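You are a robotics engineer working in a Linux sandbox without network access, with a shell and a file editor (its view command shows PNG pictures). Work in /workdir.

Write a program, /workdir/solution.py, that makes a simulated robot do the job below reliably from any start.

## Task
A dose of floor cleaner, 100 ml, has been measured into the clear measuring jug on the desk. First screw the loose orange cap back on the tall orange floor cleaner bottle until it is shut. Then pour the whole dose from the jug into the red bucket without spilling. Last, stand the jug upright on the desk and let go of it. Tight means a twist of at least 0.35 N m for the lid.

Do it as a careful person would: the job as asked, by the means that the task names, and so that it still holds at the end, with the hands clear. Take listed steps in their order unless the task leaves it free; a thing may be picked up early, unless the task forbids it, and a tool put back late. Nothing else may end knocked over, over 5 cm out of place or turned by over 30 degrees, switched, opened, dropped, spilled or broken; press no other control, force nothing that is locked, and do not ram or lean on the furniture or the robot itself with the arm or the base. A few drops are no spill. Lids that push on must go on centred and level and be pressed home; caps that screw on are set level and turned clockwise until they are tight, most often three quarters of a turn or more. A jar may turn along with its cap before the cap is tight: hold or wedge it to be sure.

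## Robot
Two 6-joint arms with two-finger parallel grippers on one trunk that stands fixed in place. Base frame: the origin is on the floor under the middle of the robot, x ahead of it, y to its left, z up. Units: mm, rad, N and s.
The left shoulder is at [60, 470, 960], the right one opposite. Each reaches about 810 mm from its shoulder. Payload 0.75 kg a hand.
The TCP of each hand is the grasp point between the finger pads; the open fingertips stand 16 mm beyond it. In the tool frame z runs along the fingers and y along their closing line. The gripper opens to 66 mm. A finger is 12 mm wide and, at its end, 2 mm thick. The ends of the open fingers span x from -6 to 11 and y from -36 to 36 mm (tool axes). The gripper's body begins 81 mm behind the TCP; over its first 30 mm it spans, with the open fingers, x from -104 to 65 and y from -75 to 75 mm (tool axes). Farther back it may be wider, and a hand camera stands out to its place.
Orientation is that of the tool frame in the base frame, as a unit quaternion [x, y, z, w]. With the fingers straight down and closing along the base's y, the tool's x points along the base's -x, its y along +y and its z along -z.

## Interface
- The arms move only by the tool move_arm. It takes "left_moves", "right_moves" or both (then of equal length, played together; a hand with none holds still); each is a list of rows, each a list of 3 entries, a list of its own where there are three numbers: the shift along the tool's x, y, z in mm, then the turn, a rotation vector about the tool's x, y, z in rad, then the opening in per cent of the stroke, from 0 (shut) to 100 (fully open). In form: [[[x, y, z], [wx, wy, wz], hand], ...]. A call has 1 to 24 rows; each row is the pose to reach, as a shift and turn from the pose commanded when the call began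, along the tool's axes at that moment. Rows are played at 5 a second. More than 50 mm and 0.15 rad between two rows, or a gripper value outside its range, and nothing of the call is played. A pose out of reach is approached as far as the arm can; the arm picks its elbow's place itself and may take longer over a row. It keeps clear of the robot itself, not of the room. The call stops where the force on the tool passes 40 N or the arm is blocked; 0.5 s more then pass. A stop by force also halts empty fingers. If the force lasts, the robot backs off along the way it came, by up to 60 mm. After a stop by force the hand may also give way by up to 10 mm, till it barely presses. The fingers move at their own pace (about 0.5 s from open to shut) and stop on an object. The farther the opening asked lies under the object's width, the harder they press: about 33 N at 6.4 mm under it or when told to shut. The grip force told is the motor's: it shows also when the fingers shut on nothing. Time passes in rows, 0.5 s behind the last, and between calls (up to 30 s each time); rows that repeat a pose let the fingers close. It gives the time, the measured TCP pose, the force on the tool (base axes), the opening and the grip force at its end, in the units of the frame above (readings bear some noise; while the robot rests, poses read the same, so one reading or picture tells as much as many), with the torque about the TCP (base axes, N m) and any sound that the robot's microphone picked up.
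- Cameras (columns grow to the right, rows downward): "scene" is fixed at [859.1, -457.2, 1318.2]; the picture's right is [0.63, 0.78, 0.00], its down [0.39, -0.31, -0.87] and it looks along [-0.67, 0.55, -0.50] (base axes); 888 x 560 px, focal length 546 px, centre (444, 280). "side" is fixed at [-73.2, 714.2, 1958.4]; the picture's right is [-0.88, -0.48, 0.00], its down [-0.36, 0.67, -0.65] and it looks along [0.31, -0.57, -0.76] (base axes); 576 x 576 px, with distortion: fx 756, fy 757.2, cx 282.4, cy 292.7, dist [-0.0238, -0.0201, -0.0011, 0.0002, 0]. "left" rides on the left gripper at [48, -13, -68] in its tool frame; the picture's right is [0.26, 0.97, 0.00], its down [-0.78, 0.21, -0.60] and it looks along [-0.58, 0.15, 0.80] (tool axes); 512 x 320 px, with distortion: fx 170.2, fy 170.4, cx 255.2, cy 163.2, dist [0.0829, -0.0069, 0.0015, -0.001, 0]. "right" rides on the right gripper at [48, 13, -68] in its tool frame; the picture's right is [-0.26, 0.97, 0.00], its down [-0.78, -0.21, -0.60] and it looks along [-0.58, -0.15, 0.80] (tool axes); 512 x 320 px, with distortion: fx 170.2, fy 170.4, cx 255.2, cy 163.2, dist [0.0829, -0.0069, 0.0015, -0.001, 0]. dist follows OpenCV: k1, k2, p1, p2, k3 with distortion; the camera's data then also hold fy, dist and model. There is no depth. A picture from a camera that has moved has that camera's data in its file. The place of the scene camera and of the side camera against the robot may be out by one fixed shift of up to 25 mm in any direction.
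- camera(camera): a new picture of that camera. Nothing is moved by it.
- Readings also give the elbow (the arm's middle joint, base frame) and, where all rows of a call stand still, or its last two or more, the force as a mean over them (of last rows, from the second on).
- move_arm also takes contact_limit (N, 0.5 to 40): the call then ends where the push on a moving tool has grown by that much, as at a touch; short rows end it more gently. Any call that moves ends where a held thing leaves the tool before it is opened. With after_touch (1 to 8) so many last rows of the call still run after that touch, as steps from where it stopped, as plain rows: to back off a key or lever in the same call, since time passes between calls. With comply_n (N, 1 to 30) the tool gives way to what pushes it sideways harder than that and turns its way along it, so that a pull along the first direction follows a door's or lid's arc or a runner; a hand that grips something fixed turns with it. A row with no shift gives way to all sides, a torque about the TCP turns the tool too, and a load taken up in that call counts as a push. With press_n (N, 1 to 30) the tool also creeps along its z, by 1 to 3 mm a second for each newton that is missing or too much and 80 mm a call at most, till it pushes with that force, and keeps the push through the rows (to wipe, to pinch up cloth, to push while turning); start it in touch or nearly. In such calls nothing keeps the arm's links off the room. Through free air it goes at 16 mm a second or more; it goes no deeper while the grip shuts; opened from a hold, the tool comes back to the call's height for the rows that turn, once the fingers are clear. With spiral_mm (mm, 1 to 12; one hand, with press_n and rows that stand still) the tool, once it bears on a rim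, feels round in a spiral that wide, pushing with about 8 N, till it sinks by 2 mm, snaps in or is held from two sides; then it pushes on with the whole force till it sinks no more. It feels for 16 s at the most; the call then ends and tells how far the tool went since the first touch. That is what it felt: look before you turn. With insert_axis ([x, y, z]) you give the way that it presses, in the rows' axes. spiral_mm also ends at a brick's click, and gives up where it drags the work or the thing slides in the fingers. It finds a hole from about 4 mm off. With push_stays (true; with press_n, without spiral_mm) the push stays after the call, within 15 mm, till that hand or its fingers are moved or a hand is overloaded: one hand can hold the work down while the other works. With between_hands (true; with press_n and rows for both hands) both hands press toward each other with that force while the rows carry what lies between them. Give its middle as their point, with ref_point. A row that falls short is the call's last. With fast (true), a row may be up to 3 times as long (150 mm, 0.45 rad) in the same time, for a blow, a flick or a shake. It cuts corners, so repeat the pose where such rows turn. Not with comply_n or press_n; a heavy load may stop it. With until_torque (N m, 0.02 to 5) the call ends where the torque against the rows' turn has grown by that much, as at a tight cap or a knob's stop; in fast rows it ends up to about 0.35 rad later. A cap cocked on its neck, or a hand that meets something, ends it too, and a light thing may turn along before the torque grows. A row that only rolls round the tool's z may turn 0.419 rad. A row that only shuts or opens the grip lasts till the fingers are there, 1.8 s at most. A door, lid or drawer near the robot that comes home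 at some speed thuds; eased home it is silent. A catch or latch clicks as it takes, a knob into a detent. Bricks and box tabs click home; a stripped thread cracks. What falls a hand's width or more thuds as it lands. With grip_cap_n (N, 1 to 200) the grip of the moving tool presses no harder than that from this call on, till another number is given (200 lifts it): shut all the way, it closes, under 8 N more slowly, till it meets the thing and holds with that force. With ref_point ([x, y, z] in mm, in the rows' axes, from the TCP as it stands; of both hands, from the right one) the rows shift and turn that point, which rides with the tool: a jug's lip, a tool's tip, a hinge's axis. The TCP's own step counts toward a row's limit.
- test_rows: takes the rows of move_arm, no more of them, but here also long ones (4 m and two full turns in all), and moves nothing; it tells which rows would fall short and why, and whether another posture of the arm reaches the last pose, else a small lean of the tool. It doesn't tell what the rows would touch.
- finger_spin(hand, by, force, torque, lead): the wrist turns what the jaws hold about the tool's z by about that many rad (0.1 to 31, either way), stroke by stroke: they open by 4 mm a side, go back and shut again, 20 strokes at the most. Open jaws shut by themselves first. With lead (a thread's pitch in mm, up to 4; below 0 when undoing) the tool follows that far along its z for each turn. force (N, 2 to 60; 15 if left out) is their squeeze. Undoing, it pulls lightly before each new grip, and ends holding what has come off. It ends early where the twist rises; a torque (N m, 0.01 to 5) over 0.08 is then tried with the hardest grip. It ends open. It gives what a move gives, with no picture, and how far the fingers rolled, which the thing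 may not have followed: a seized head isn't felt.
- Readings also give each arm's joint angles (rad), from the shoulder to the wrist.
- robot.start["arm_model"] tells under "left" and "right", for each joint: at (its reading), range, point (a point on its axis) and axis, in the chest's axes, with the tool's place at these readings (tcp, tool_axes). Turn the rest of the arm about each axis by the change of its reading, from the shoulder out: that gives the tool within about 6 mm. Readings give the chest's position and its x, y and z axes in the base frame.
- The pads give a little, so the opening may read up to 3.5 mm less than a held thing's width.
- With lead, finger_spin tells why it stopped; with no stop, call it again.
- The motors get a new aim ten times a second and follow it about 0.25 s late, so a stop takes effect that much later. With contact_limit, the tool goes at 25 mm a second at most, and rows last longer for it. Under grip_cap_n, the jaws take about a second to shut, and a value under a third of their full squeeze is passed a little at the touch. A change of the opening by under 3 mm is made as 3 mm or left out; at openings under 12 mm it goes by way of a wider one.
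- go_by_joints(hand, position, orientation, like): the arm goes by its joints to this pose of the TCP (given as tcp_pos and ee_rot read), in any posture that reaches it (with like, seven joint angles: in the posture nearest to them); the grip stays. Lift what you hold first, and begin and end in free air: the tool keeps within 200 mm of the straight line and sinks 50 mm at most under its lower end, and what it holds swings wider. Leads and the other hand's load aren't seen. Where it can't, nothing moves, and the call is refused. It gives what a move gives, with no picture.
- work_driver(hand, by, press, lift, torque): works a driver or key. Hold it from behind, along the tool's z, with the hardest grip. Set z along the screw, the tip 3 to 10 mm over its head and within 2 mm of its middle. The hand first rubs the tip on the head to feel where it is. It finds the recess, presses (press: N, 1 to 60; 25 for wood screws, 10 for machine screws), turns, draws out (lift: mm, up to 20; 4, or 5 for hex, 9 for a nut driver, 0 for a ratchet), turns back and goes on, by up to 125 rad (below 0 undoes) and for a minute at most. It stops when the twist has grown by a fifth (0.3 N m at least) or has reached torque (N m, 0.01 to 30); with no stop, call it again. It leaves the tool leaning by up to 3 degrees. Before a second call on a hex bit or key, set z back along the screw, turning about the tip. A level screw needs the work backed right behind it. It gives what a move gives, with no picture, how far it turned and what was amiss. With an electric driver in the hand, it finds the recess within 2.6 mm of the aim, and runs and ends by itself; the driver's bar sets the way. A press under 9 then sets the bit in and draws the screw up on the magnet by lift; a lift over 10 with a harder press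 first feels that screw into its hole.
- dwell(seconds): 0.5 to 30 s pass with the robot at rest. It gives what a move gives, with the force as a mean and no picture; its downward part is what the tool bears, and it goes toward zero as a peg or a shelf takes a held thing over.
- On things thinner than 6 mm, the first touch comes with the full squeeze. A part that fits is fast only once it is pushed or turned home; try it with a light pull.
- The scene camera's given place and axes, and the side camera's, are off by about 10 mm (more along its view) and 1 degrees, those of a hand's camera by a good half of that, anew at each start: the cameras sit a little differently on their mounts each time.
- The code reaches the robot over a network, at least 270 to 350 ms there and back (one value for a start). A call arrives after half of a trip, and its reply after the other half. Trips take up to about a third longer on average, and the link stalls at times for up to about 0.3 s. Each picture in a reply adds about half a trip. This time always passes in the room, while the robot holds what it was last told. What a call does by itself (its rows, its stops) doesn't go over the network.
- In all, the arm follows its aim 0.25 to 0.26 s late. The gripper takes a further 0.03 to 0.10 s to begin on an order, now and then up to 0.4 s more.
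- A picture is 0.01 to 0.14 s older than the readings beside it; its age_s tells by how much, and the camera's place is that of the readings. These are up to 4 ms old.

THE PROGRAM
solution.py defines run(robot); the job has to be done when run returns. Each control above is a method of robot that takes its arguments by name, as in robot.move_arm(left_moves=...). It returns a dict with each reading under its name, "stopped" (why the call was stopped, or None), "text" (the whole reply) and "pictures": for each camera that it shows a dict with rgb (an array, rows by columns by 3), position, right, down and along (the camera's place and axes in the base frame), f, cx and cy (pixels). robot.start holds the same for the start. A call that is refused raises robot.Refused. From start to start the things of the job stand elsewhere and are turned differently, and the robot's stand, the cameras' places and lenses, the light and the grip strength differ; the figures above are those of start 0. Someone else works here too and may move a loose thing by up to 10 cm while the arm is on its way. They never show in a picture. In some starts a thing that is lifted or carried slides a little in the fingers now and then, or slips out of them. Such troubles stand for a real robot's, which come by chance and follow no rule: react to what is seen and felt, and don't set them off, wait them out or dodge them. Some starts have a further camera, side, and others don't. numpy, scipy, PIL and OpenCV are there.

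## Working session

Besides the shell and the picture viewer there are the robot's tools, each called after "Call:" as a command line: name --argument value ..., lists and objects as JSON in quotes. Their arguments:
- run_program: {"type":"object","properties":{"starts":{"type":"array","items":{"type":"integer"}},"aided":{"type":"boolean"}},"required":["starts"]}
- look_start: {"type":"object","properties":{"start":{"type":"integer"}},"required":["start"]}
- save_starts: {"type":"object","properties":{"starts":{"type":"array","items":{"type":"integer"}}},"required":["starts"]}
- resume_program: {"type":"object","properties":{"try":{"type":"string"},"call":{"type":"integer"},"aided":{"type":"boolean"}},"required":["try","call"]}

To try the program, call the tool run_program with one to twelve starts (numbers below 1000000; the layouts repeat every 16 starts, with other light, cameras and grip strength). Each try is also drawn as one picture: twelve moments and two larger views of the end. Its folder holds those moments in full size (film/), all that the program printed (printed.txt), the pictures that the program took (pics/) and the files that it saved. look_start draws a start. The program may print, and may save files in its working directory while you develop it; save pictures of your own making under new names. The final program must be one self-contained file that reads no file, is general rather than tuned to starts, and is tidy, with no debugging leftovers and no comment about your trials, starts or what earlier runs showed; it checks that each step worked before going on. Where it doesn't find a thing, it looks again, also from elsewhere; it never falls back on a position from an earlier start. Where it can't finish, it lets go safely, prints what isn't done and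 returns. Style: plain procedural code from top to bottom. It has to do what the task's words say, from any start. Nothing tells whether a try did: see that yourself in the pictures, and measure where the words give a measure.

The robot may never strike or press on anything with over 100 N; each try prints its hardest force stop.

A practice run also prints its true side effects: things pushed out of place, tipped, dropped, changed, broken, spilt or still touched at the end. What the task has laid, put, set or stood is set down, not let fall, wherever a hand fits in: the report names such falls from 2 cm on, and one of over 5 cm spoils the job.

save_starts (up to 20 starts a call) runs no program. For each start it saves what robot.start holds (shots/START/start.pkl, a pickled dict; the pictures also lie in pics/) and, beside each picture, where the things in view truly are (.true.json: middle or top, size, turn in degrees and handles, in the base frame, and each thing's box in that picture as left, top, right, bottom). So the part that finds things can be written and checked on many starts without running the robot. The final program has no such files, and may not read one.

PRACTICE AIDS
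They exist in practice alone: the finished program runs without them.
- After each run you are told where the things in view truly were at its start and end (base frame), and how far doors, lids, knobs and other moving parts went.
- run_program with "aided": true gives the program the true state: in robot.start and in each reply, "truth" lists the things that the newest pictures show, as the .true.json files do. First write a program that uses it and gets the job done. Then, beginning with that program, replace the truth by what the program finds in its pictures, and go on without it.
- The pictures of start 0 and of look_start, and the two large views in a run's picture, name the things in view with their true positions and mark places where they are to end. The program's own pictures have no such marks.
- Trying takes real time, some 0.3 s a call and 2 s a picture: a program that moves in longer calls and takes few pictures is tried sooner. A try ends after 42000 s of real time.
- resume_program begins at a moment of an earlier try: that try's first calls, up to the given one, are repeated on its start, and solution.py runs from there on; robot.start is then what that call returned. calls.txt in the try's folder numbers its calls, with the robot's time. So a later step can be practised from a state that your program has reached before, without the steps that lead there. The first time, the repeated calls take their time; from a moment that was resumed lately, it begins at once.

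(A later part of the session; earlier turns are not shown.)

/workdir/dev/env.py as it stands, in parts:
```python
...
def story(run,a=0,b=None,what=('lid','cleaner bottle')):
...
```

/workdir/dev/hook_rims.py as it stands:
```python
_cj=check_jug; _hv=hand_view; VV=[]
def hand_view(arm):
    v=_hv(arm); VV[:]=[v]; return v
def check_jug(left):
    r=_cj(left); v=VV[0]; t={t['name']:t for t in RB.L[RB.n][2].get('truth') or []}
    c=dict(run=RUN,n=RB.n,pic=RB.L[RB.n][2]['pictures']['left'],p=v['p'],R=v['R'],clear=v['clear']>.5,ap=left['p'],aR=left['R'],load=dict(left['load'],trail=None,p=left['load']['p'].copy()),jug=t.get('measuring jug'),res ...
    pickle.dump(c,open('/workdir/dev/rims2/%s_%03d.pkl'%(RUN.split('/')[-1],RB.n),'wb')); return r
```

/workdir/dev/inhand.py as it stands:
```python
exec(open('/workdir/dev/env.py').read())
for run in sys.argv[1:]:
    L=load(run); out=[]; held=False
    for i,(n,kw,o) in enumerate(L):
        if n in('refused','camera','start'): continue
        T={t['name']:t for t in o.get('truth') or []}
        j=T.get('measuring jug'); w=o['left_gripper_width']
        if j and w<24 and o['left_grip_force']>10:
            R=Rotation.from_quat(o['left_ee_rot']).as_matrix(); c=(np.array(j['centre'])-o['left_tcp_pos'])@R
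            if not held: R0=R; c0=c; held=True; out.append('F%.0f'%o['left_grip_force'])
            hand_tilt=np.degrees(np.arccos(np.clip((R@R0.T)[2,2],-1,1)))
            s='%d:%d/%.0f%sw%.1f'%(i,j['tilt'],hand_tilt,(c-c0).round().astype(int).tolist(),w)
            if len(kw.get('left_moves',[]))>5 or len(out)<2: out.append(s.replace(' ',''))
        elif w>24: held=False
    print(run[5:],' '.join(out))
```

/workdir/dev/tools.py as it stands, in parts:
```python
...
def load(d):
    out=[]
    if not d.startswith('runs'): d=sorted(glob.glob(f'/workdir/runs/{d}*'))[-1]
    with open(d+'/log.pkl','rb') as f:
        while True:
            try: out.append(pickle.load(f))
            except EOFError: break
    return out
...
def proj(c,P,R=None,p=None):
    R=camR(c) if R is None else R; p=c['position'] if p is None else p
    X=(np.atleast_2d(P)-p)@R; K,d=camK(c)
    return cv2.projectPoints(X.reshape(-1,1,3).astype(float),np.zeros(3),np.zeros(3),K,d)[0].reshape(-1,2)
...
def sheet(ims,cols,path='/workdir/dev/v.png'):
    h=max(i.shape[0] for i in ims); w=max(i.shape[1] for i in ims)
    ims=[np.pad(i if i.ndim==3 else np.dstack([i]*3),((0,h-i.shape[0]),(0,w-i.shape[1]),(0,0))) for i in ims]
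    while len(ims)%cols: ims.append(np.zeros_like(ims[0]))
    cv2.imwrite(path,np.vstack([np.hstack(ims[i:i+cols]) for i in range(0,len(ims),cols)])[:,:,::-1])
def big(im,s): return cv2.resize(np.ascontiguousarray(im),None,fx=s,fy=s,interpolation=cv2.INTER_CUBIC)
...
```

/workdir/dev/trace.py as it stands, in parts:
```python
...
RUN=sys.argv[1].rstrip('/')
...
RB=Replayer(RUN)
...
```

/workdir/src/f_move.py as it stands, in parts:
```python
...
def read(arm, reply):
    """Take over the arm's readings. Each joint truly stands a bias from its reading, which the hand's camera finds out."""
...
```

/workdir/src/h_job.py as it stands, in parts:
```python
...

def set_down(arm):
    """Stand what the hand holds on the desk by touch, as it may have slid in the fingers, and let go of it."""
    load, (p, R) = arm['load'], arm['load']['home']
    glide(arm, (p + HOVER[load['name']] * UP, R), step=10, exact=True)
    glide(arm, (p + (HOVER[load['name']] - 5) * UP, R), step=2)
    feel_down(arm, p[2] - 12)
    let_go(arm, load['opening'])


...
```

```bash
cd /workdir; python3 dev/inhand.py runs/038_start{17,41,18,29}; for s in 17 41 18 22 28 29 26 36; do python3 dev/trace.py runs/038_start$s "$(cat dev/hook_rims.py)" >/dev/null & [ $s = 41 -o $s = 22 -o $s = 29 ] && wait; done; wait
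cat > /tmp/t.py <<'EOF'
exec(open('/workdir/dev/env.py').read())
ims=[]
for s in (17,22,41,18,28,29):
  F=sorted(glob.glob(f'/workdir/dev/rims2/038_start{s}_*'))
  for f in (F[1],F[-1]):
    c=pickle.load(open(f,'rb')); im=c['pic']['rgb'][:200,150:400].copy(); cv2.putText(im,f[-10:-4],(4,190),0,.5,(255,255,0),1); ims.append(im)
for s in (17,22,41,18,28,29):
    L=load(f'runs/038_start{s}'); f=sorted(glob.glob(f'runs/038_start{s}/film/*'))[-1]; im=cv2.imread(f)[:,:,::-1]
    P=L[0][2]['pictures']; c=P['side'] if 'side' in P and P['side']['rgb'].shape==im.shape else P['scene']
    j=[t for n,kw,o in L if n!='refused' for t in o.get('truth') or [] if t['name']=='measuring jug'][-1]
    u=proj(c,np.array(j['centre'])-[0,0,50])[0].astype(int); ims.append(big(np.pad(im,((50,50),(60,60),(0,0)))[u[1]:u[1]+100,u[0]:u[0]+120],2))
sheet(ims,6)
EOF
python3 /tmp/t.py
```

```text
038_start17 F30 164:2/0[0,0,0]w4.5 166:1/1[0,0,-1]w4.5 169:2/0[-1,0,0]w4.5 172:26/28[-3,3,-4]w4.5 173:34/36[-4,3,-3]w4.5 176:53/56[-3,2,-6]w4.5 179:70/75[-1,3,-6]w4.2 180:93/99[-1,1,-7]w4.2 181:116/122[-1,1,-7]w4.2 183:92/98[-1,1,-7]w4.2 184:68/74[0,4,-7]w4.2 185:51/54[3,4,-4]w3.8 186:19/20[7,5,2]w3.5 187:14/2[12,2,12]w2.4 188:14/2[13,2,13]w2.4 190:17/11[11,5,11]w2.4 191:41/41[9,6,9]w2.4 192:67/68[7,3,8]w2.4 193:89/90[6,1,7]w2.4 194:112/115[6,-1,8]w2.4 195:119/122[6,-1,8]w2.4 197:96/99[6,1,7]w2.4 198:73/75[7,2,10]w2.4 199:54/55[8,5,10]w2.4 200:22/20[10,6,13]w2.4 201:14/2[11,2,15]w2.4 202:14/2[13,2,15]w2.4
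038_start41 F29 209:0/0[0,0,0]w3.9 211:1/1[0,-1,1]w3.9 214:12/12[2,2,2]w3.9 217:34/35[3,3,2]w3.9 220:54/56[4,4,3]w3.9 223:73/74[6,5,4]w3.6 224:97/98[10,4,5]w3.6 225:118/119[12,5,5]w3.6 227:95/97[10,5,5]w3.6 228:71/73[6,4,5]w3.6 229:50/52[3,5,3]w3.6 230:17/19[1,3,0]w3.6 231:2/2[-2,1,1]w3.4
038_start18 F29 203:1/0[0,0,0]w3.7 205:2/0[0,-1,1]w3.7 208:2/0[-1,-3,3]w3.4 211:33/34[-4,-7,-2]w3.4 214:53/55[-8,-9,-3]w3.1 217:71/73[-10,-10,-5]w3.1 218:96/98[-15,-13,-4]w3.1 219:118/121[-17,-16,-4]w3.1 221:95/98[-15,-14,-5]w3.1 222:71/73[-11,-11,-5]w3.1 223:51/54[-8,-8,-3]w3.1 224:16/16[-5,-6,6]w2.4 225:6/2[-5,-4,7]w2.4
038_start29 F24 227:2/0[0,0,0]w4.8 229:5/2[-7,2,3]w3.0 232:6/1[-8,0,4]w3.0 235:31/34[-14,-5,-1]w3.0 238:51/54[-16,-6,-3]w3.0 241:70/74[-21,-7,-4]w3.0 242:94/98[-28,-10,-3]w2.9 243:117/121[-31,-13,-2]w2.9 245:93/97[-28,-10,-3]w2.9 246:69/73[-21,-7,-4]w2.9 247:49/53[-16,-5,-3]w2.9 248:12/14[-10,-1,1]w2.9 249:6/2[-7,2,4]w2.9
```

View /workdir/dev/v.png

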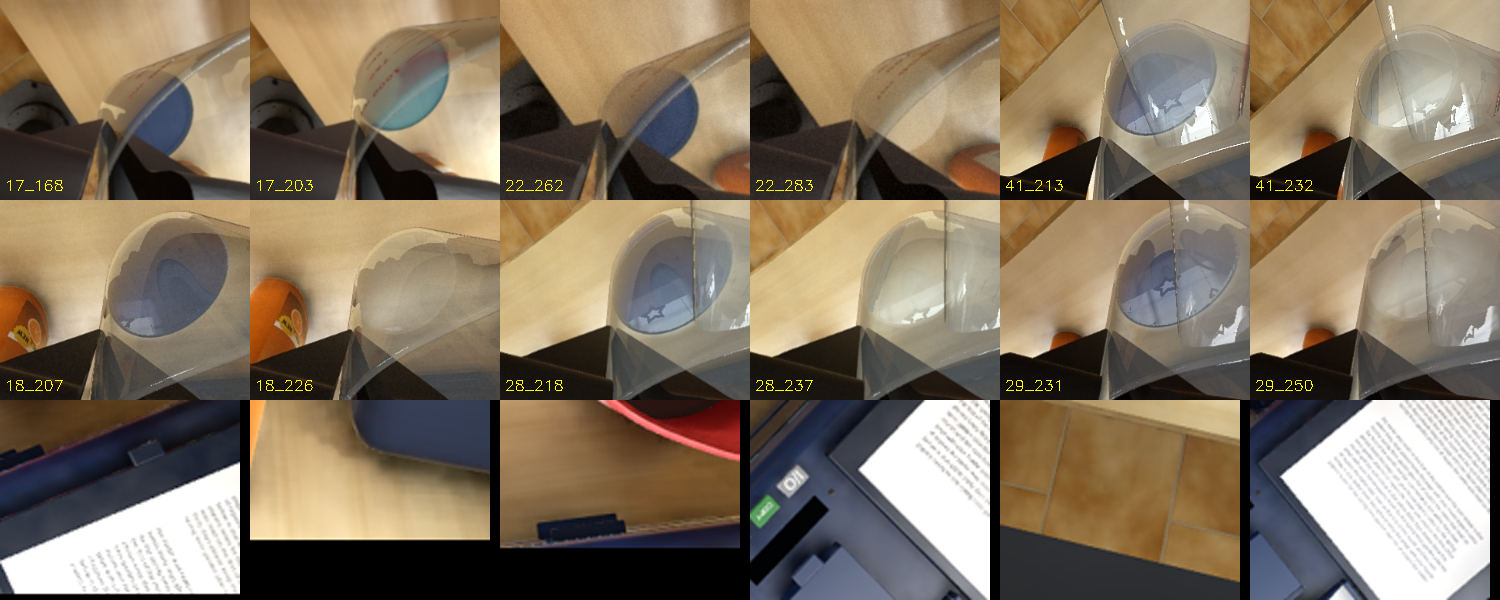

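```bash
cd /workdir; python3 -c "
exec(open('/workdir/dev/env.py').read())
story('runs/038_start41',231,250,('measuring jug',))
ims=[]
for s in (17,22,29):
    im=cv2.imread(f'runs/038_start{s}/film.png')[:,:,::-1]; ims.append(im[600:,:640])
ims.append(cv2.imread('runs/038_start17/film.png')[600:,640:,::-1])
sheet(ims,2)
"
```

```text
231 L21 [259,-69,882] [1,-6,6] q2 1.00 w3  jug [292,-30,839] y168.0 t2
232 cam l jug [292,-30,839] y168.0 t2
233 L3 [271,-69,882] [6,-16,0] q2 1.00 w3  jug [304,-30,838] y169.0 t1
234 L2 [272,-70,882] [4,-16,-1] q2 1.00 w3  jug [305,-31,838] y169.0 t1
235 L2 [274,-70,882] [8,-24,0] q2 1.00 w3  jug [306,-32,837] y169.0 t2
236 L2 [273,-69,884] [-2,7,-9] q2 0.99 w3  jug [306,-30,839] y170.0 t1
237 L4 [274,-70,883] [7,-22,0] q2 1.00 w3  jug [306,-32,838] y169.0 t2
238 L1 [274,-70,882] [7,-23,0] q2 1.00 w3  jug [306,-32,837] y169.0 t2
239 L1 [274,-70,881] [7,-22,0] q2 1.01 w3  jug [306,-32,837] y169.0 t2
240 L1 [274,-70,880] [7,-22,0] q2 1.01 w3  jug [306,-32,835] y169.0 t2
241 L1 [274,-70,879] [6,-16,0] q2 1.02 w3  jug [307,-32,834] y169.0 t2
242 L1 [274,-70,878] [7,-21,1] q2 1.02 w3  jug [307,-32,834] y169.0 t2
243 L1 [274,-70,878] [3,-8,0] q2 1.02 w3  jug [307,-32,834] y169.0 t2
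244 L1 [274,-70,878] [7,-19,1] q2 1.02 w3  jug [307,-32,833] y169.0 t2
245 L1 [274,-70,878] [5,-16,0] q2 1.02 w3  jug [307,-33,832] y169.0 t2
246 L1 [275,-71,878] [2,-10,1] q2 1.02 w3  jug [307,-33,832] y169.0 t2
247 L1 [275,-71,877] [1,-3,1] q2 1.02 w3  jug [307,-33,832] y169.0 t2
248 L4 [275,-70,877] [5,-16,2] q2 1.03 w34  jug [319,-42,802] y164.0 t0
249 L5 [260,-62,948] [0,1,-9] q2 0.97 w34  jug [319,-42,802] y164.0 t0
```

View /workdir/dev/v.png

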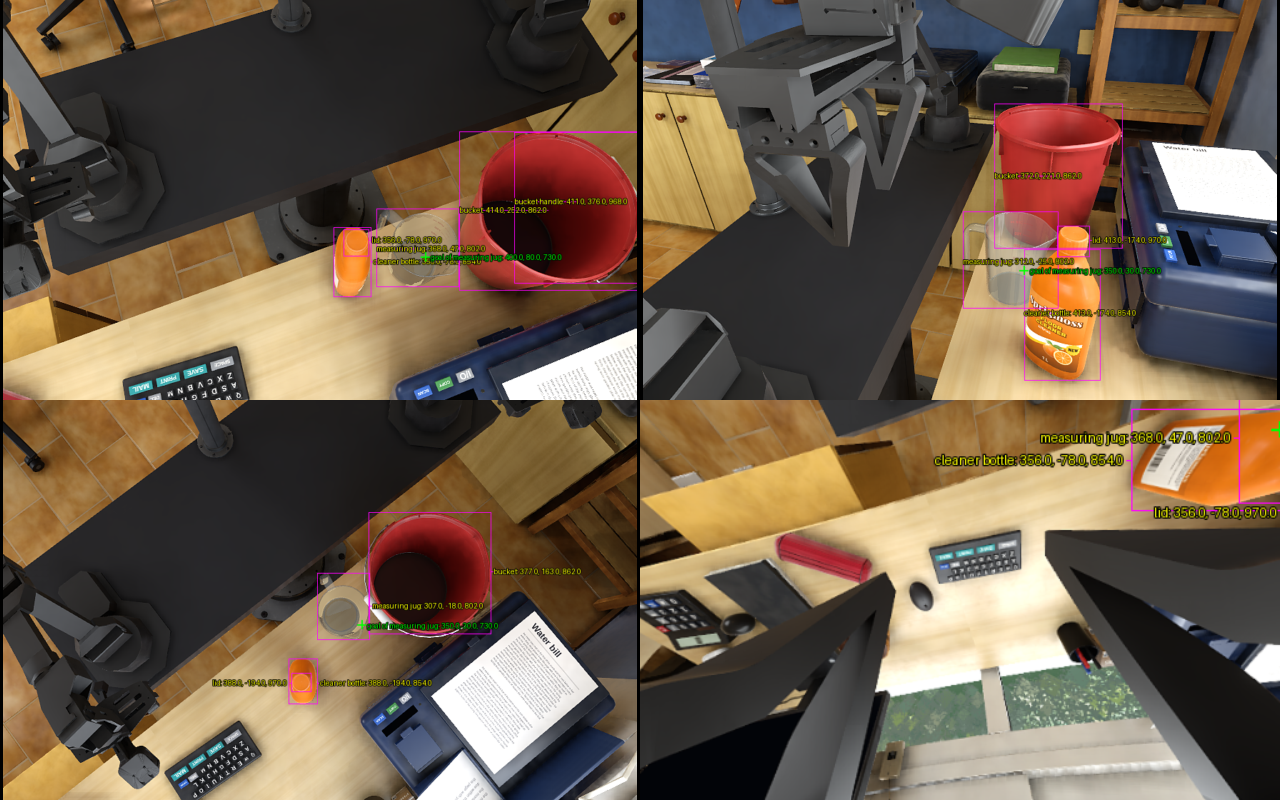

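```bash
cd /workdir; cat > /tmp/h.py <<'EOF'
_fd=feel_down; _pl=play; REC=[]
def play(arm,aims,**o):
    r=_pl(arm,aims,**o); REC.append((arm['p'][2],arm['reply'][arm['hand']+'_force'][2],*(arm['aim']-arm['q']),*arm['q'])); return r
def feel_down(arm,lowest):
    REC[:]=REC[-1:]; r=_fd(arm,lowest); A=np.array(REC); pickle.dump(dict(run=RUN,n=RB.n,A=A,lowest=lowest,name=arm['load']['name'],up=arm['lag_up'],down=arm['lag_down'],caller=sys._getframe(1).f_code.co_name),open('/workdir/dev/feels/%s_%03d.pkl'%(RUN.split('/')[-1],RB.n),'wb')); return r
EOF
mkdir -p dev/feels; cp /tmp/h.py dev/hook_feels.py; ls -d runs/03[678]* | xargs -P2 -I{} python3 dev/trace.py {} "$(cat /tmp/h.py)" > /dev/null; cat > /tmp/t.py <<'EOF'
exec(open('/workdir/dev/env.py').read())
for f in sorted(glob.glob('dev/feels/*')):
    c=pickle.load(open(f,'rb')); A=c['A']
    if c['caller']=='set_down' and c['name']=='jug': print(f[12:-4].replace('start',''),'%.0f'%(A[-1,0]-c['lowest']),'dz',' '.join('%.0f'%(10*d) for d in -np.diff(A[:,0])[[*range(min(6,len(A)-7)),*range(-6,0)]]),'Fz',A[[0,-7,-6,-4,-1],1].round().astype(int),'lag1',(A[[0,-7,-1],3]*1e3).round().astype(int),'up %.0f'%(c['up'][1]*1e3))
c=pickle.load(open(glob.glob('dev/feels/038_start41_247*')[0],'rb')); A=c['A']; print(np.c_[A[:,:2],A[:,[3,4,6]]*1e3,(A[:,[9,10,12]]-A[0,[9,10,12]])*1e3].round(1)); print(c['up'],c['down'])
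EOF
python3 /tmp/t.py
```

```text
6_14_280 12 dz 5 7 5 11 22 9 16 3 -0 1 -0 2 Fz [-2  3  4  8 15] lag1 [ 9 12 22] up 9
6_14_345 12 dz 8 32 14 8 10 18 17 18 2 -0 -0 -2 Fz [ 4  2  2  8 10] lag1 [18 12 20] up 18
6_14_413 12 dz 3 2 5 20 14 4 24 4 2 7 1 -0 Fz [-2  4  5  6 10] lag1 [ 9 10 21] up 9
6_14_474 23 dz 4 17 10 21 9 13 20 4 -0 4 0 1 Fz [3 4 2 6 6] lag1 [19 21 26] up 19
6_15_267 12 dz 0 -0 6 1 16 4 20 11 1 2 1 2 Fz [-2  5  5  8 15] lag1 [ 0 12 20] up -0
6_1_201 12 dz 15 14 12 11 12 15 13 11 -0 1 0 -4 Fz [ 2  2  3 10 14] lag1 [18 15 26] up 18
6_1_267 12 dz 15 13 18 5 21 12 23 11 4 0 0 -1 Fz [ 3  4  3  8 13] lag1 [18 19 27] up 18
6_1_331 13 dz 15 14 16 16 23 11 25 0 0 -2 0 0 Fz [ 4  4  6 11 14] lag1 [14 12 24] up 14
6_1_397 12 dz 10 18 9 21 19 7 28 5 1 0 -1 2 Fz [ 4  4  3  9 15] lag1 [16 18 27] up 16
6_1_460 12 dz 15 15 17 17 14 17 21 5 -0 0 -1 -0 Fz [ 4  4  4 11 12] lag1 [14 13 23] up 14
6_2_277 12 dz 17 17 17 15 10 15 17 4 8 1 -0 -1 Fz [ 3  4  3  5 11] lag1 [-5 -7  0] up -5
6_6_059 12 dz 12 13 14 27 9 18 10 11 1 0 1 -0 Fz [ 4  2  3 10 15] lag1 [-8 -6  5] up -8
6_6_314 11 dz 14 20 17 17 14 13 11 10 0 0 -1 0 Fz [ 4  3  4  9 13] lag1 [11  9 19] up 11
6_8_273 12 dz 3 14 14 20 8 24 17 9 1 1 0 0 Fz [ 1  5  4  9 14] lag1 [11 17 27] up 11
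7_17_217 15 dz 13 5 17 16 16 16 14 3 6 1 0 1 Fz [ 4  4  5 12 16] lag1 [14 21 32] up 14
7_19_220 13 dz 10 18 19 20 15 11 14 8 1 1 -0 0 Fz [ 4  4  5 11 14] lag1 [15  8 18] up 15
7_20_252 12 dz 21 13 19 15 13 24 25 1 -0 1 -2 3 Fz [ 4  4  5  6 15] lag1 [10 21 28] up 10
7_21_212 31 dz 4 19 6 29 2 11 13 1 6 1 1 -2 Fz [ 4  4  7  7 10] lag1 [19 18 29] up 19
7_23_226 12 dz 15 10 16 16 21 25 17 2 0 3 0 1 Fz [ 4  4  6 10 12] lag1 [ 5  9 20] up 5
7_27_279 12 dz 7 32 5 28 5 10 18 7 5 0 3 1 Fz [ 4  4  4  9 12] lag1 [-1  4 14] up -1
7_30_276 12 dz 11 11 17 10 9 15 9 7 2 2 4 0 Fz [ 3  3  4  8 14] lag1 [13 13 22] up 13
8_17_230 25 dz 4 17 12 8 12 11 3 3 7 2 3 -0 Fz [ 0 14 14 16 18] lag1 [17 30 43] up 17
8_18_251 21 dz 10 12 19 27 4 25 11 6 2 3 2 2 Fz [ 2  4  4  7 10] lag1 [11  8 18] up 11
8_22_061 12 dz 9 7 17 14 17 17 9 16 -1 -1 -0 0 Fz [ 0  2  4  8 14] lag1 [-10  -8   2] up -10
8_22_311 13 dz 4 17 12 18 22 11 23 5 1 -0 0 0 Fz [ 2  4  5 10 12] lag1 [ 5  7 15] up 5
8_26_269 12 dz 13 12 5 8 19 17 13 9 0 0 1 -1 Fz [ 2  5  3 10 15] lag1 [ 2  4 12] up 2
8_28_271 12 dz 3 -1 11 19 13 25 21 4 0 -1 1 0 Fz [ 3  5  4 10 14] lag1 [ 6  5 14] up 6
8_29_280 13 dz 15 12 20 25 21 10 20 1 0 -0 1 1 Fz [ 5  4  8  9 12] lag1 [ 5  4 15] up 5
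8_36_259 13 dz 26 9 29 4 10 21 17 10 1 0 1 1 Fz [ 4  3  4 11 15] lag1 [17 14 24] up 17
8_41_247 43 dz 13 3 17 3 9 1 8 1 0 1 Fz [0 0 1 1 1] lag1 [-35 -30 -19] up 2
[[879.4  -0.1 -35.5  19.7 -15.2   0.    0.    0. ]
 [878.1  -0.3 -34.2  17.3 -12.1   0.    5.   -7. ]
 [877.8   0.2 -32.8  17.8 -12.    0.    7.  -11. ]
 [876.1  -0.3 -31.4  13.4 -10.8   0.   14.  -16. ]
 [875.8  -0.1 -30.   13.9 -12.7   0.   16.  -18. ]
 [874.9   0.7 -28.6  14.4 -11.5   0.   18.  -23. ]
 [874.8  -0.3 -25.2  15.8 -15.4  -2.   19.  -23. ]
 [874.    1.  -23.7  14.3 -12.2  -2.   23.  -30. ]
 [873.9   0.1 -22.3  16.7 -14.   -2.   23.  -32. ]
 [873.9   0.9 -20.8  17.1 -14.8  -2.   25.  -35. ]
 [873.8   1.1 -19.4  19.5 -16.7  -2.   25.  -37. ]]
[-0.    0.    0.02  0.02 -0.   -0.  ] [-0.01 -0.04 -0.01  0.02 -0.02 -0.01]
```

```bash
cd /workdir && wc -l src/*.py solution.py && cat src/f_move.py
```

```text
    83 src/a_math.py
    95 src/b_pic.py
   220 src/c_find.py
   107 src/d_kin.py
   301 src/e_plan.py
   159 src/f_move.py
   182 src/g_look.py
   312 src/h_job.py
  1497 solution.py
  2956 total
# ---------------------------------------------------------------- moving an arm

BIAS_DOUBT = variances(0.022, 0.01, 0.012, 0.035, 0.03, 0.028)


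def make_arms(robot):
    """The right and the left arm. They share what is known of the things."""
    things, memory, arms = {}, dict(turned=0.0, slipped=None, alarms=[]), []
    for hand in SIDE:
        arm = dict(robot=robot, hand=hand, things=things, memory=memory, grip=100.0, load=None, bias=np.zeros(6), doubt=BIAS_DOUBT,
                   mount=np.zeros(6), backdrops=[robot.start['pictures'][hand]['rgb']] if hand in robot.start['pictures'] else [],
                   lag_up=np.array([3, 0, 5, 2, 4, 4]) / 1000, lag_down=np.array([-5, -36, -17, -2, -6, -6]) / 1000)
        read(arm, robot.start)
        arm['aim'] = arm['q']
        arms.append(arm)
    arms[0]['other'], arms[1]['other'] = arms[1], arms[0]
    return arms


def read(arm, reply):
    """Take over the arm's readings. Each joint truly stands a bias from its reading, which the hand's camera finds out."""
    hand = arm['hand']
    q = np.delete(np.array(reply[hand + '_joint angles'], float), 2)
    arm['reply'], arm['q'], arm['width'] = reply, q + arm['bias'], reply[hand + '_gripper_width']
    p, arm['R'] = forward(hand, arm['q'])
    arm['p'] = p + reply[hand + '_tcp_pos'] - forward(hand, q)[0]


def play(arm, aims, **options):
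    """Command a row of joint angles. False if the call was stopped."""
    hand, robot = arm['hand'], arm['robot']
    way = [arm['aim'] - arm['bias']]
    for aim in np.clip(aims - arm['bias'], LOWEST + 0.02, HIGHEST - 0.02):
        (p0, R0), (p1, R1) = forward(hand, way[-1]), forward(hand, aim)
        n = int(max(np.linalg.norm(p1 - p0) / 42, np.linalg.norm(rot_vector(R0.T @ R1)) / 0.135)) + 1
        way += list(np.linspace(way[-1], aim, n + 1)[1:])
    for k in range(1, len(way), 24):
        part, (p0, R0) = way[k:k + 24], forward(hand, way[k - 1])
        rows = [[((p - p0) @ R0).tolist(), rot_vector(R0.T @ R).tolist(), float(arm['grip'])]
                for p, R in zip(*forward(hand, np.array(part)))]
        reply = robot.move_arm(**{hand + '_moves': rows}, **options)
        read(arm, reply)
        arm['aim'] = part[-1] + arm['bias']
        if reply['stopped']:
            after_stop(arm, reply)
            return False
        if 'out of reach' in reply['text']:
            take_new_aim(arm)
            return False
    return True


def after_stop(arm, reply):
    """After a stop the commanded pose is the measured one, and the joints lag alike both ways."""
    arm['aim'], arm['lag_up'] = arm['q'], (arm['lag_up'] - arm['lag_down']) / 2
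    arm['lag_down'] = -arm['lag_up']
    if 'left the tool' in reply['stopped'] and arm['load']:
        lose_load(arm)


def lose_load(arm):
    arm['memory']['slipped'], arm['load'] = arm['load']['name'], None
    raise Failed(f"the {arm['memory']['slipped']} slipped out of the fingers")


def take_new_aim(arm):
    """Command the pose where the hand is, so that the commanded pose is known again."""
    q = arm['q'] - arm['bias'] + (arm['lag_up'] + arm['lag_down']) / 2
    p, R = forward(arm['hand'], q)
    read(arm, arm['robot'].go_by_joints(hand=arm['hand'], position=p.tolist(), like=np.insert(q, 2, 0).tolist(),
                                        orientation=Rotation.from_matrix(R).as_quat().tolist()))
    arm['aim'] = q + arm['bias']


def nearest(path, arm):
    """How far along a joint path the arm has got."""
    return min(range(len(path)), key=lambda k: np.linalg.norm(path[k] - arm['q']), default=0)


def follow(arm, path, free=True, **options):
    """Move along a joint path, leading each soft joint by the lag that it has in its direction of motion.

    The lags are learnt again after each move through free air."""
    q, lag, sense, aims = arm['q'], arm['aim'] - arm['q'], np.zeros(6), []
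    for goal in path:
        moving = np.abs(goal - q) > 0.0012
        sense = np.where(moving, np.sign(goal - q), sense)
        lag = np.where(sense > 0, arm['lag_up'], np.where(sense < 0, arm['lag_down'], lag))
        q = np.where(moving, goal, q)
        aims.append(q + lag)
    done = play(arm, aims + aims[-1:], **options)
    if arm['load']:
        arm['load']['trail'] += list(path if done else path[:nearest(path, arm)])
    if done and free:
        seen = np.clip(arm['aim'] - arm['q'], [-0.02, -0.09, -0.06, -0.04, -0.04, -0.03], 0.04)
        arm['lag_up'] = np.where(sense > 0, seen, np.maximum(arm['lag_up'], seen))
        arm['lag_down'] = np.where(sense < 0, seen, np.minimum(arm['lag_down'], seen))
    return done


def glide(arm, pose, step=25.0, exact=False):
    """Move the tool straight to a pose through free air; if exact, correct until it is there."""
    p, R = within_reach(arm['hand'], pose, arm['bias'])
    path = inverse(arm['hand'], line([(arm['p'], arm['R']), (p, R)], step))
    if np.abs(np.diff(path, axis=0)).max() > 0.8:
        raise Failed('a joint would have to turn right round')
    move(arm, path[1:])
    for allowed in (1.0, 1.3, 1.8, 3.0, 4.0, 4.0) * exact:
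        if np.linalg.norm(arm['p'] - p) > allowed:
            move(arm, path[-1:])


def move(arm, path):
    """Follow a joint path through free air. With the elbow nearly straight, friction alone can stop a call; then it goes on."""
    for _ in range(6):
        if not len(path) or follow(arm, path):
            return
        if not stretch(arm['q'][None]):
            break
        path = path[nearest(path, arm):]
    raise Failed(f"the {arm['hand']} arm was stopped on its way")


def balls_of(arm):
    return place_balls(arm['hand'], arm['q'], hand_balls(arm['width']))


def travel(arm, pose):
    """Go round the things and the other arm to a pose."""
    goal = inverse(arm['hand'], [within_reach(arm['hand'], pose, arm['bias'])])[0]
    ends = np.clip([arm['q'], goal], LOWEST + BENT + 0.06, HIGHEST - 0.06)
    gap, path = find_route(arm['hand'], *ends, hand_balls(arm['width']), arm['things'], balls_of(arm['other']))
    if gap < 0:
        raise Failed(f"there is no clear way for the {arm['hand']} arm")
    move(arm, np.vstack([path[1:-1], goal]))


def park(arm):
    p = np.array([250.0, -440.0 * SIDE[arm['hand']], 1170.0])
    if np.linalg.norm(arm['p'] - p) > 20:
        travel(arm, (p, hand_down(0.0)))


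def set_grip(arm, width):
    """Set the opening in mm, with 0 to squeeze."""
    arm['grip'] = width / 0.66
    play(arm, [arm['aim']] * 4)


def feel_down(arm, lowest):
    """Sink in short steps until the hand stays behind for longer than friction holds it. False if it gets down to lowest instead."""
    heights = [arm['p'][2]]
    while heights[-1] > lowest:
        here, below = inverse(arm['hand'], [(arm['p'], arm['R']), (arm['p'] - 1.5 * UP, arm['R'])])
        moved = play(arm, [arm['aim'] + below - here])
        heights.append(arm['p'][2])
        if not moved or len(heights) > 6 and heights[-6] - heights[-1] < 1.8:
            return True
    return False
```

```bash
cd /workdir && cat src/h_job.py
```

```text
# ---------------------------------------------------------------- taking and putting down

def grasp(arm, name, width):
    """Shut the fingers on a thing of about this width, and note how it sits in them."""
    opening = arm['grip'] * OPEN / 100
    set_grip(arm, 0)
    if abs(arm['width'] - width) > max(0.2 * width, 3.5):
        raise Failed(f'the fingers missed the {name}')
    p = at_height(arm['things'][name], DESK)
    arm['memory']['slipped'] = None
    arm['load'] = dict(name=name, p=(p - arm['p']) @ arm['R'], R=arm['R'].T, width=arm['width'], opening=opening,
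                       home=(arm['p'], arm['R']), trail=[])


def check_load(arm):
    if arm['width'] < 0.4 * arm['load']['width']:
        lose_load(arm)


def let_go(arm, opening=OPEN, distance=75):
    arm['load'] = None
    set_grip(arm, opening)
    glide(arm, backed((arm['p'], arm['R']), distance))


def set_down(arm):
    """Stand what the hand holds on the desk by touch, as it may have slid in the fingers, and let go of it."""
    load, (p, R) = arm['load'], arm['load']['home']
    glide(arm, (p + HOVER[load['name']] * UP, R), step=10, exact=True)
    glide(arm, (p + (HOVER[load['name']] - 5) * UP, R), step=2)
    feel_down(arm, p[2] - 12)
    let_go(arm, load['opening'])


def retrace(arm):
    """Bring what the hand holds back the way it came, to just above where it stood, and give that way."""
    load = arm['load']
    way = [q for q in load['trail'][::-1] if np.linalg.norm(forward(arm['hand'], q)[0] - load['home'][0]) > HOVER[load['name']]]
    try:
        move(arm, way)
    finally:
        load['trail'] = way[nearest(way, arm) + 1:][::-1]
    return way


def shift_load(arm, shift):
    """Carry what the hand has just taken a little way over the desk, and stand it there."""
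    things, name, home = arm['things'], arm['load']['name'], arm['load']['home']
    glide(arm, (home[0] + HOVER[name] * UP, home[1]), step=4, exact=True)
    glide(arm, shifted(home, things[name], shift, HOVER[name]), step=6)
    check_load(arm)
    arm['load'].update(home=shifted(home, things[name], shift), trail=[])
    things[name] = things[name] + shift
    set_down(arm)


def take_jug(left, plan):
    """Take the jug with the grip that the plan gives for the things, and give that grip."""
    take_bearings(left)
    gap, _, grip = plan(left['things'])
    if gap < 0:
        raise Failed('there is no room to take the jug')
    set_grip(left, JUG_OPENING)
    approach(left, 'jug', lambda spot: take_pose(spot, grip))
    grasp(left, 'jug', 5)
    left['load'].update(p=-grip['p'] @ grip['R'], R=grip['R'].T)
    return grip


# ---------------------------------------------------------------- the cap

def make_room(right, left):
    """Where the things stand too close for the hands, move the jug aside, and shift and turn the bottle a little."""
    things = right['things']
    gap, _, shift = plan_bottle_shift(things)
    if gap < 4:
        shift_load(left, take_jug(left, plan_jug_shift)['shift'])
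        set_grip(left, OPEN)
        survey(right, left, LOOSE)
        gap, _, shift = plan_bottle_shift(things)
    if gap < 2:
        raise Failed('there is no room for both hands at the bottle')
    if shift.any():
        gap, _, R = plan_pinch(things, 'bottle', NECK_GRIP, BOTTLE_LEANS, shift)
        if gap < 4:
            raise Failed('there is no room to shift the bottle')
        approach(right, 'bottle', lambda spot: (at_height(spot, DESK + NECK_GRIP), R), (90, 45))
        grasp(right, 'bottle', 33)
        shift_load(right, shift)
        survey(right, left, LOOSE)


def pick_cap(right):
    things = right['things']
    gap, _, R = plan_cap(things)
    if gap < 2:
        raise Failed('there is no room to pick up the cap')
    approach(right, 'cap', lambda spot: (at_height(spot, DESK + CAP_GRIP), R))
    grasp(right, 'cap', 38)
    right['load']['p'][1] = 0.0
    del things['cap']
    glide(right, backed(right['load']['home'], 90))
    check_load(right)


def find_neck(right, R):
    """Where the neck's top is. The cap in the fingers is measured in the same picture."""
    neck = at_height(right['things']['bottle'], DESK + NECK_TOP)
    travel(right, cap_lookout(neck, R, MOUTH_VIEWS[0]))
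    check_load(right)
    check_unmoved(right, right['things'])
    look(right, 'bottle')
    neck = at_height(right['things']['bottle'], DESK + NECK_TOP)
    glide(right, cap_lookout(neck, R, MOUTH_VIEWS[1]), exact=True)
    view, load = hand_view(right), right['load']
    slide = find_slide(view, carried(right, SOLIDS['cap'][0]), right['R'] @ load['R'], 'warm', 0)
    if slide > 6:
        alarm(right, 'the cap has slid in the fingers')
    load['p'] -= slide * load['R'] @ UP
    mouth = neck + ring(16.5, MOUTH - NECK_TOP)
    shift = find_mouth(hidden_by(view, [carried(right, SOLIDS['cap'][0])], 1), mouth)
    if shift is None:
        raise Failed("the bottle's mouth cannot be seen")
    return neck + shift


def hook_cap(right, R, ahead, neck):
    """Bring the cap down over the neck. False if it stays on top.

    The cap fits closely and tips in the fingers if it is pressed on the rim. So it is tilted and hooked over the neck,
    draws the rocking bottle into line and is levelled."""
    def pose(out, up, tilt):
        return cap_pose(right['load'], R, ahead, neck, out, up, tilt)

    glide(right, pose(*np.add(ABOVE, TOUCHING) / 2), step=2)
    if not feel_down(right, pose(*TOUCHING)[0][2] - 12):
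        return False
    neck = neck + (right['p'][2] - pose(*TOUCHING)[0][2]) * UP
    glide(right, pose(*HOOKED), exact=True)
    swing = wrap(heading(pose(*DRAWN)[0] - shoulder('right')) - heading(right['p'] - shoulder('right')))
    follow(right, joint_line([right['q'], right['q'] + [swing, 0, 0, 0, 0, 0]], 0.008)[1:], free=False)
    for way in np.linspace(DRAWN, LEVEL, 7)[1:]:
        glide(right, pose(*way), step=3)
    for out in CAP_BORE + np.array([2, -4, 8]):
        follow(right, straight('right', pose(out, right['p'][2] - pose(out, 0, 0)[0][2], 0)), free=False)
        feel_down(right, pose(out, -25, 0)[0][2])
        check_load(right)
        if right['p'][2] < pose(out, -12, 0)[0][2]:
            return True
    return False


def put_cap_on(right, left):
    things = right['things']
    survey(right, left, LOOSE)
    make_room(right, left)
    pick_cap(right)
    load = right['load']
    gap, _, (R, ahead) = plan_seat(things, load)
    if gap < 0:
        raise Failed('there is no room to put the cap on')
    neck = find_neck(right, cap_pose(load, R, ahead, 0, *ABOVE)[1])
    glide(right, cap_pose(load, R, ahead, neck, *ABOVE), step=10, exact=True)
    way_back = list(load['trail'])
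    if not hook_cap(right, R, ahead, neck):
        glide(right, (right['p'] + 30 * UP, right['R']), step=4)
        load['trail'] = way_back
        raise Failed('the cap does not go over the neck')
    things['shut'] = things.pop('bottle')
    let_go(right)


def hold_bottle(left):
    gap, _, hold = plan_hold(left['things'], 'shut')
    if gap < 0:
        raise Failed('there is no room for both hands at the bottle')
    approach(left, 'shut', lambda spot: hold_pose(spot, hold), (70, 45))
    set_grip(left, 0)
    if left['width'] < 30:
        raise Failed('the fingers missed the bottle')
    return hold


def stroke(right, rest, turn):
    """Take the cap, turn it clockwise, let go and turn the hand back. Gives how far it went and whether the twist stopped it.

    Turning shakes the other joints loose from their friction, so they are first aimed at the posture rest."""
    set_grip(right, 0)
    if abs(right['width'] - 38.5) > 3.5:
        raise Failed('the fingers missed the cap')
    play(right, [np.r_[(rest + (right['lag_up'] + right['lag_down']) / 2)[:5], right['aim'][5]]])
    before, rows = right['q'][5], [[[0, 0, 0.45 * roll], [0, 0, roll], 0] for roll in np.linspace(0, turn, 25)[1:].tolist()]
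    reply = right['robot'].move_arm(right_moves=rows, until_torque=TWIST)
    read(right, reply)
    turned = right['q'][5] - before
    right['memory']['turned'] += turned
    if reply['stopped']:
        after_stop(right, reply)
    else:
        p, R = forward('right', right['aim'])
        right['aim'] = inverse('right', [(p + R @ rows[-1][0], R @ rot(rows[-1][1]))])[0]
    set_grip(right, 56)
    move(right, joint_line([right['q'], np.r_[right['q'][:5], before]], 0.12)[1:])
    return turned, 'torque grew' in (reply['stopped'] or '')


def tighten_cap(right, left):
    """With the bottle held, turn the cap stroke by stroke until a fresh grip on it is stopped by the twist at once."""
    things = right['things']
    survey(right, left, CAPPED)
    take_bearings(left)
    hold = hold_bottle(left)
    R = forward('right', twist_path(things['shut'], hold['middle'])[0])[1]
    approach(right, 'shut', lambda spot: (at_height(spot, DESK + CAP_SEAT + CAP_GRIP), R), (90, 45))
    p = at_height(things['shut'], DESK + CAP_SEAT + CAP_GRIP)
    glide(right, (p, R), exact=True)
    rest, stopped = inverse('right', [(p - 3 * UP, right['R'])])[0], False
    for _ in range(7):
        turned, stopped = stroke(right, rest, STROKE / 2 if stopped else STROKE)
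        if stopped and turned < 0.35:
            break
    else:
        raise Failed('the cap does not get tight')
    if right['memory']['turned'] < 4.2:
        raise Failed('the cap is stuck before it is home')
    go_clear(right)
    go_clear(left)


# ---------------------------------------------------------------- the jug

def check_jug(left):
    """Look at the jug in the hand. Gives how low the dose lies, which tells of a slide, and how blue the jug's floor is."""
    check_load(left)
    view, inside = hand_view(left), carried(left, JUG_INSIDE)
    low = find_slide(view, inside[np.argsort(inside[:, 2])[:DOSE]], left['R'] @ left['load']['R'], 'blue', 9)
    uv = project(view, carried(left, np.vstack([ring(radius, 8, n=radius) for radius in (10, 20, 30, 38)])))
    return low, np.average(sample(view['blue'], uv), weights=sample(view['clear'], uv) + 1e-6)


def pour_dose(right, left):
    survey(right, left, CAPPED)
    grip = take_jug(left, plan_jug)
    gap, _, stations = plan_pour(left['things'], grip)
    if gap < 0:
        raise Failed('there is no room to carry the jug to the bucket')
    carry, pour = stations
    at_first, blue = check_jug(left)
    glide(left, jug_poses(grip, carry[:1])[0], step=4)
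    for part, step in ((carry[:3], 12), (carry[2:], 16), (pour[:2], 16), (pour[1:], 6)):
        check_unmoved(left, ['bucket'])
        slide = check_jug(left)[0] - at_first
        if slide > 21:
            alarm(left, 'the jug has slid in the fingers')
        poses = jug_poses(dict(grip, p=grip['p'] + max(slide, 0) * UP), part)
        move(left, inverse('left', line([(left['p'], left['R']), *poses[1:]], step, step / 280))[1:])
    way = []
    for seconds in (6, 20):
        move(left, way[::-1])
        left['robot'].dwell(seconds=seconds)
        way = retrace(left)
        if check_jug(left)[1] < blue - 0.08:
            return
    raise Failed('the jug is not empty')


def stand_jug(right, left):
    if left['load']:
        set_down(left)
    if left['memory']['slipped'] == 'jug':
        raise Failed('the jug was not set down')
    park(left)


# ---------------------------------------------------------------- the whole job

def go_clear(arm):
    """Put back what the hand holds, or just open it, and park the arm. What cannot be brought back is set down where it is."""
    for attempt in range(4):
        try:
            if arm['load'] and attempt < 2:
                retrace(arm)
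                set_down(arm)
            elif arm['load']:
                feel_down(arm, arm['load']['home'][0][2] - 12)
                let_go(arm, arm['load']['opening'])
            elif arm['p'][2] < DESK + 340:
                let_go(arm, max(arm['width'], OPEN * (arm['grip'] == 0)))
            park(arm)
            set_grip(arm, OPEN)
            return
        except (Failed, arm['robot'].Refused) as trouble:
            print(f"The {arm['hand']} arm is not clear yet: {trouble}.")


def run(robot):
    right, left = make_arms(robot)
    steps = [(put_cap_on, 'putting the cap on'), (tighten_cap, 'screwing the cap tight'),
             (pour_dose, 'pouring the dose'), (stand_jug, 'standing the jug on the desk')]
    for k, (step, words) in enumerate(steps):
        for _ in range(5):
            try:
                step(right, left)
                break
            except (Failed, robot.Refused) as trouble:
                print(f'Trouble in {words}: {trouble}.')
                go_clear(right)
                go_clear(left)
        else:
            print('Not done:', '; '.join(words for _, words in steps[k:]))
            return
    print('The cap is tight, the dose is in the bucket and the jug stands on the desk.')
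```

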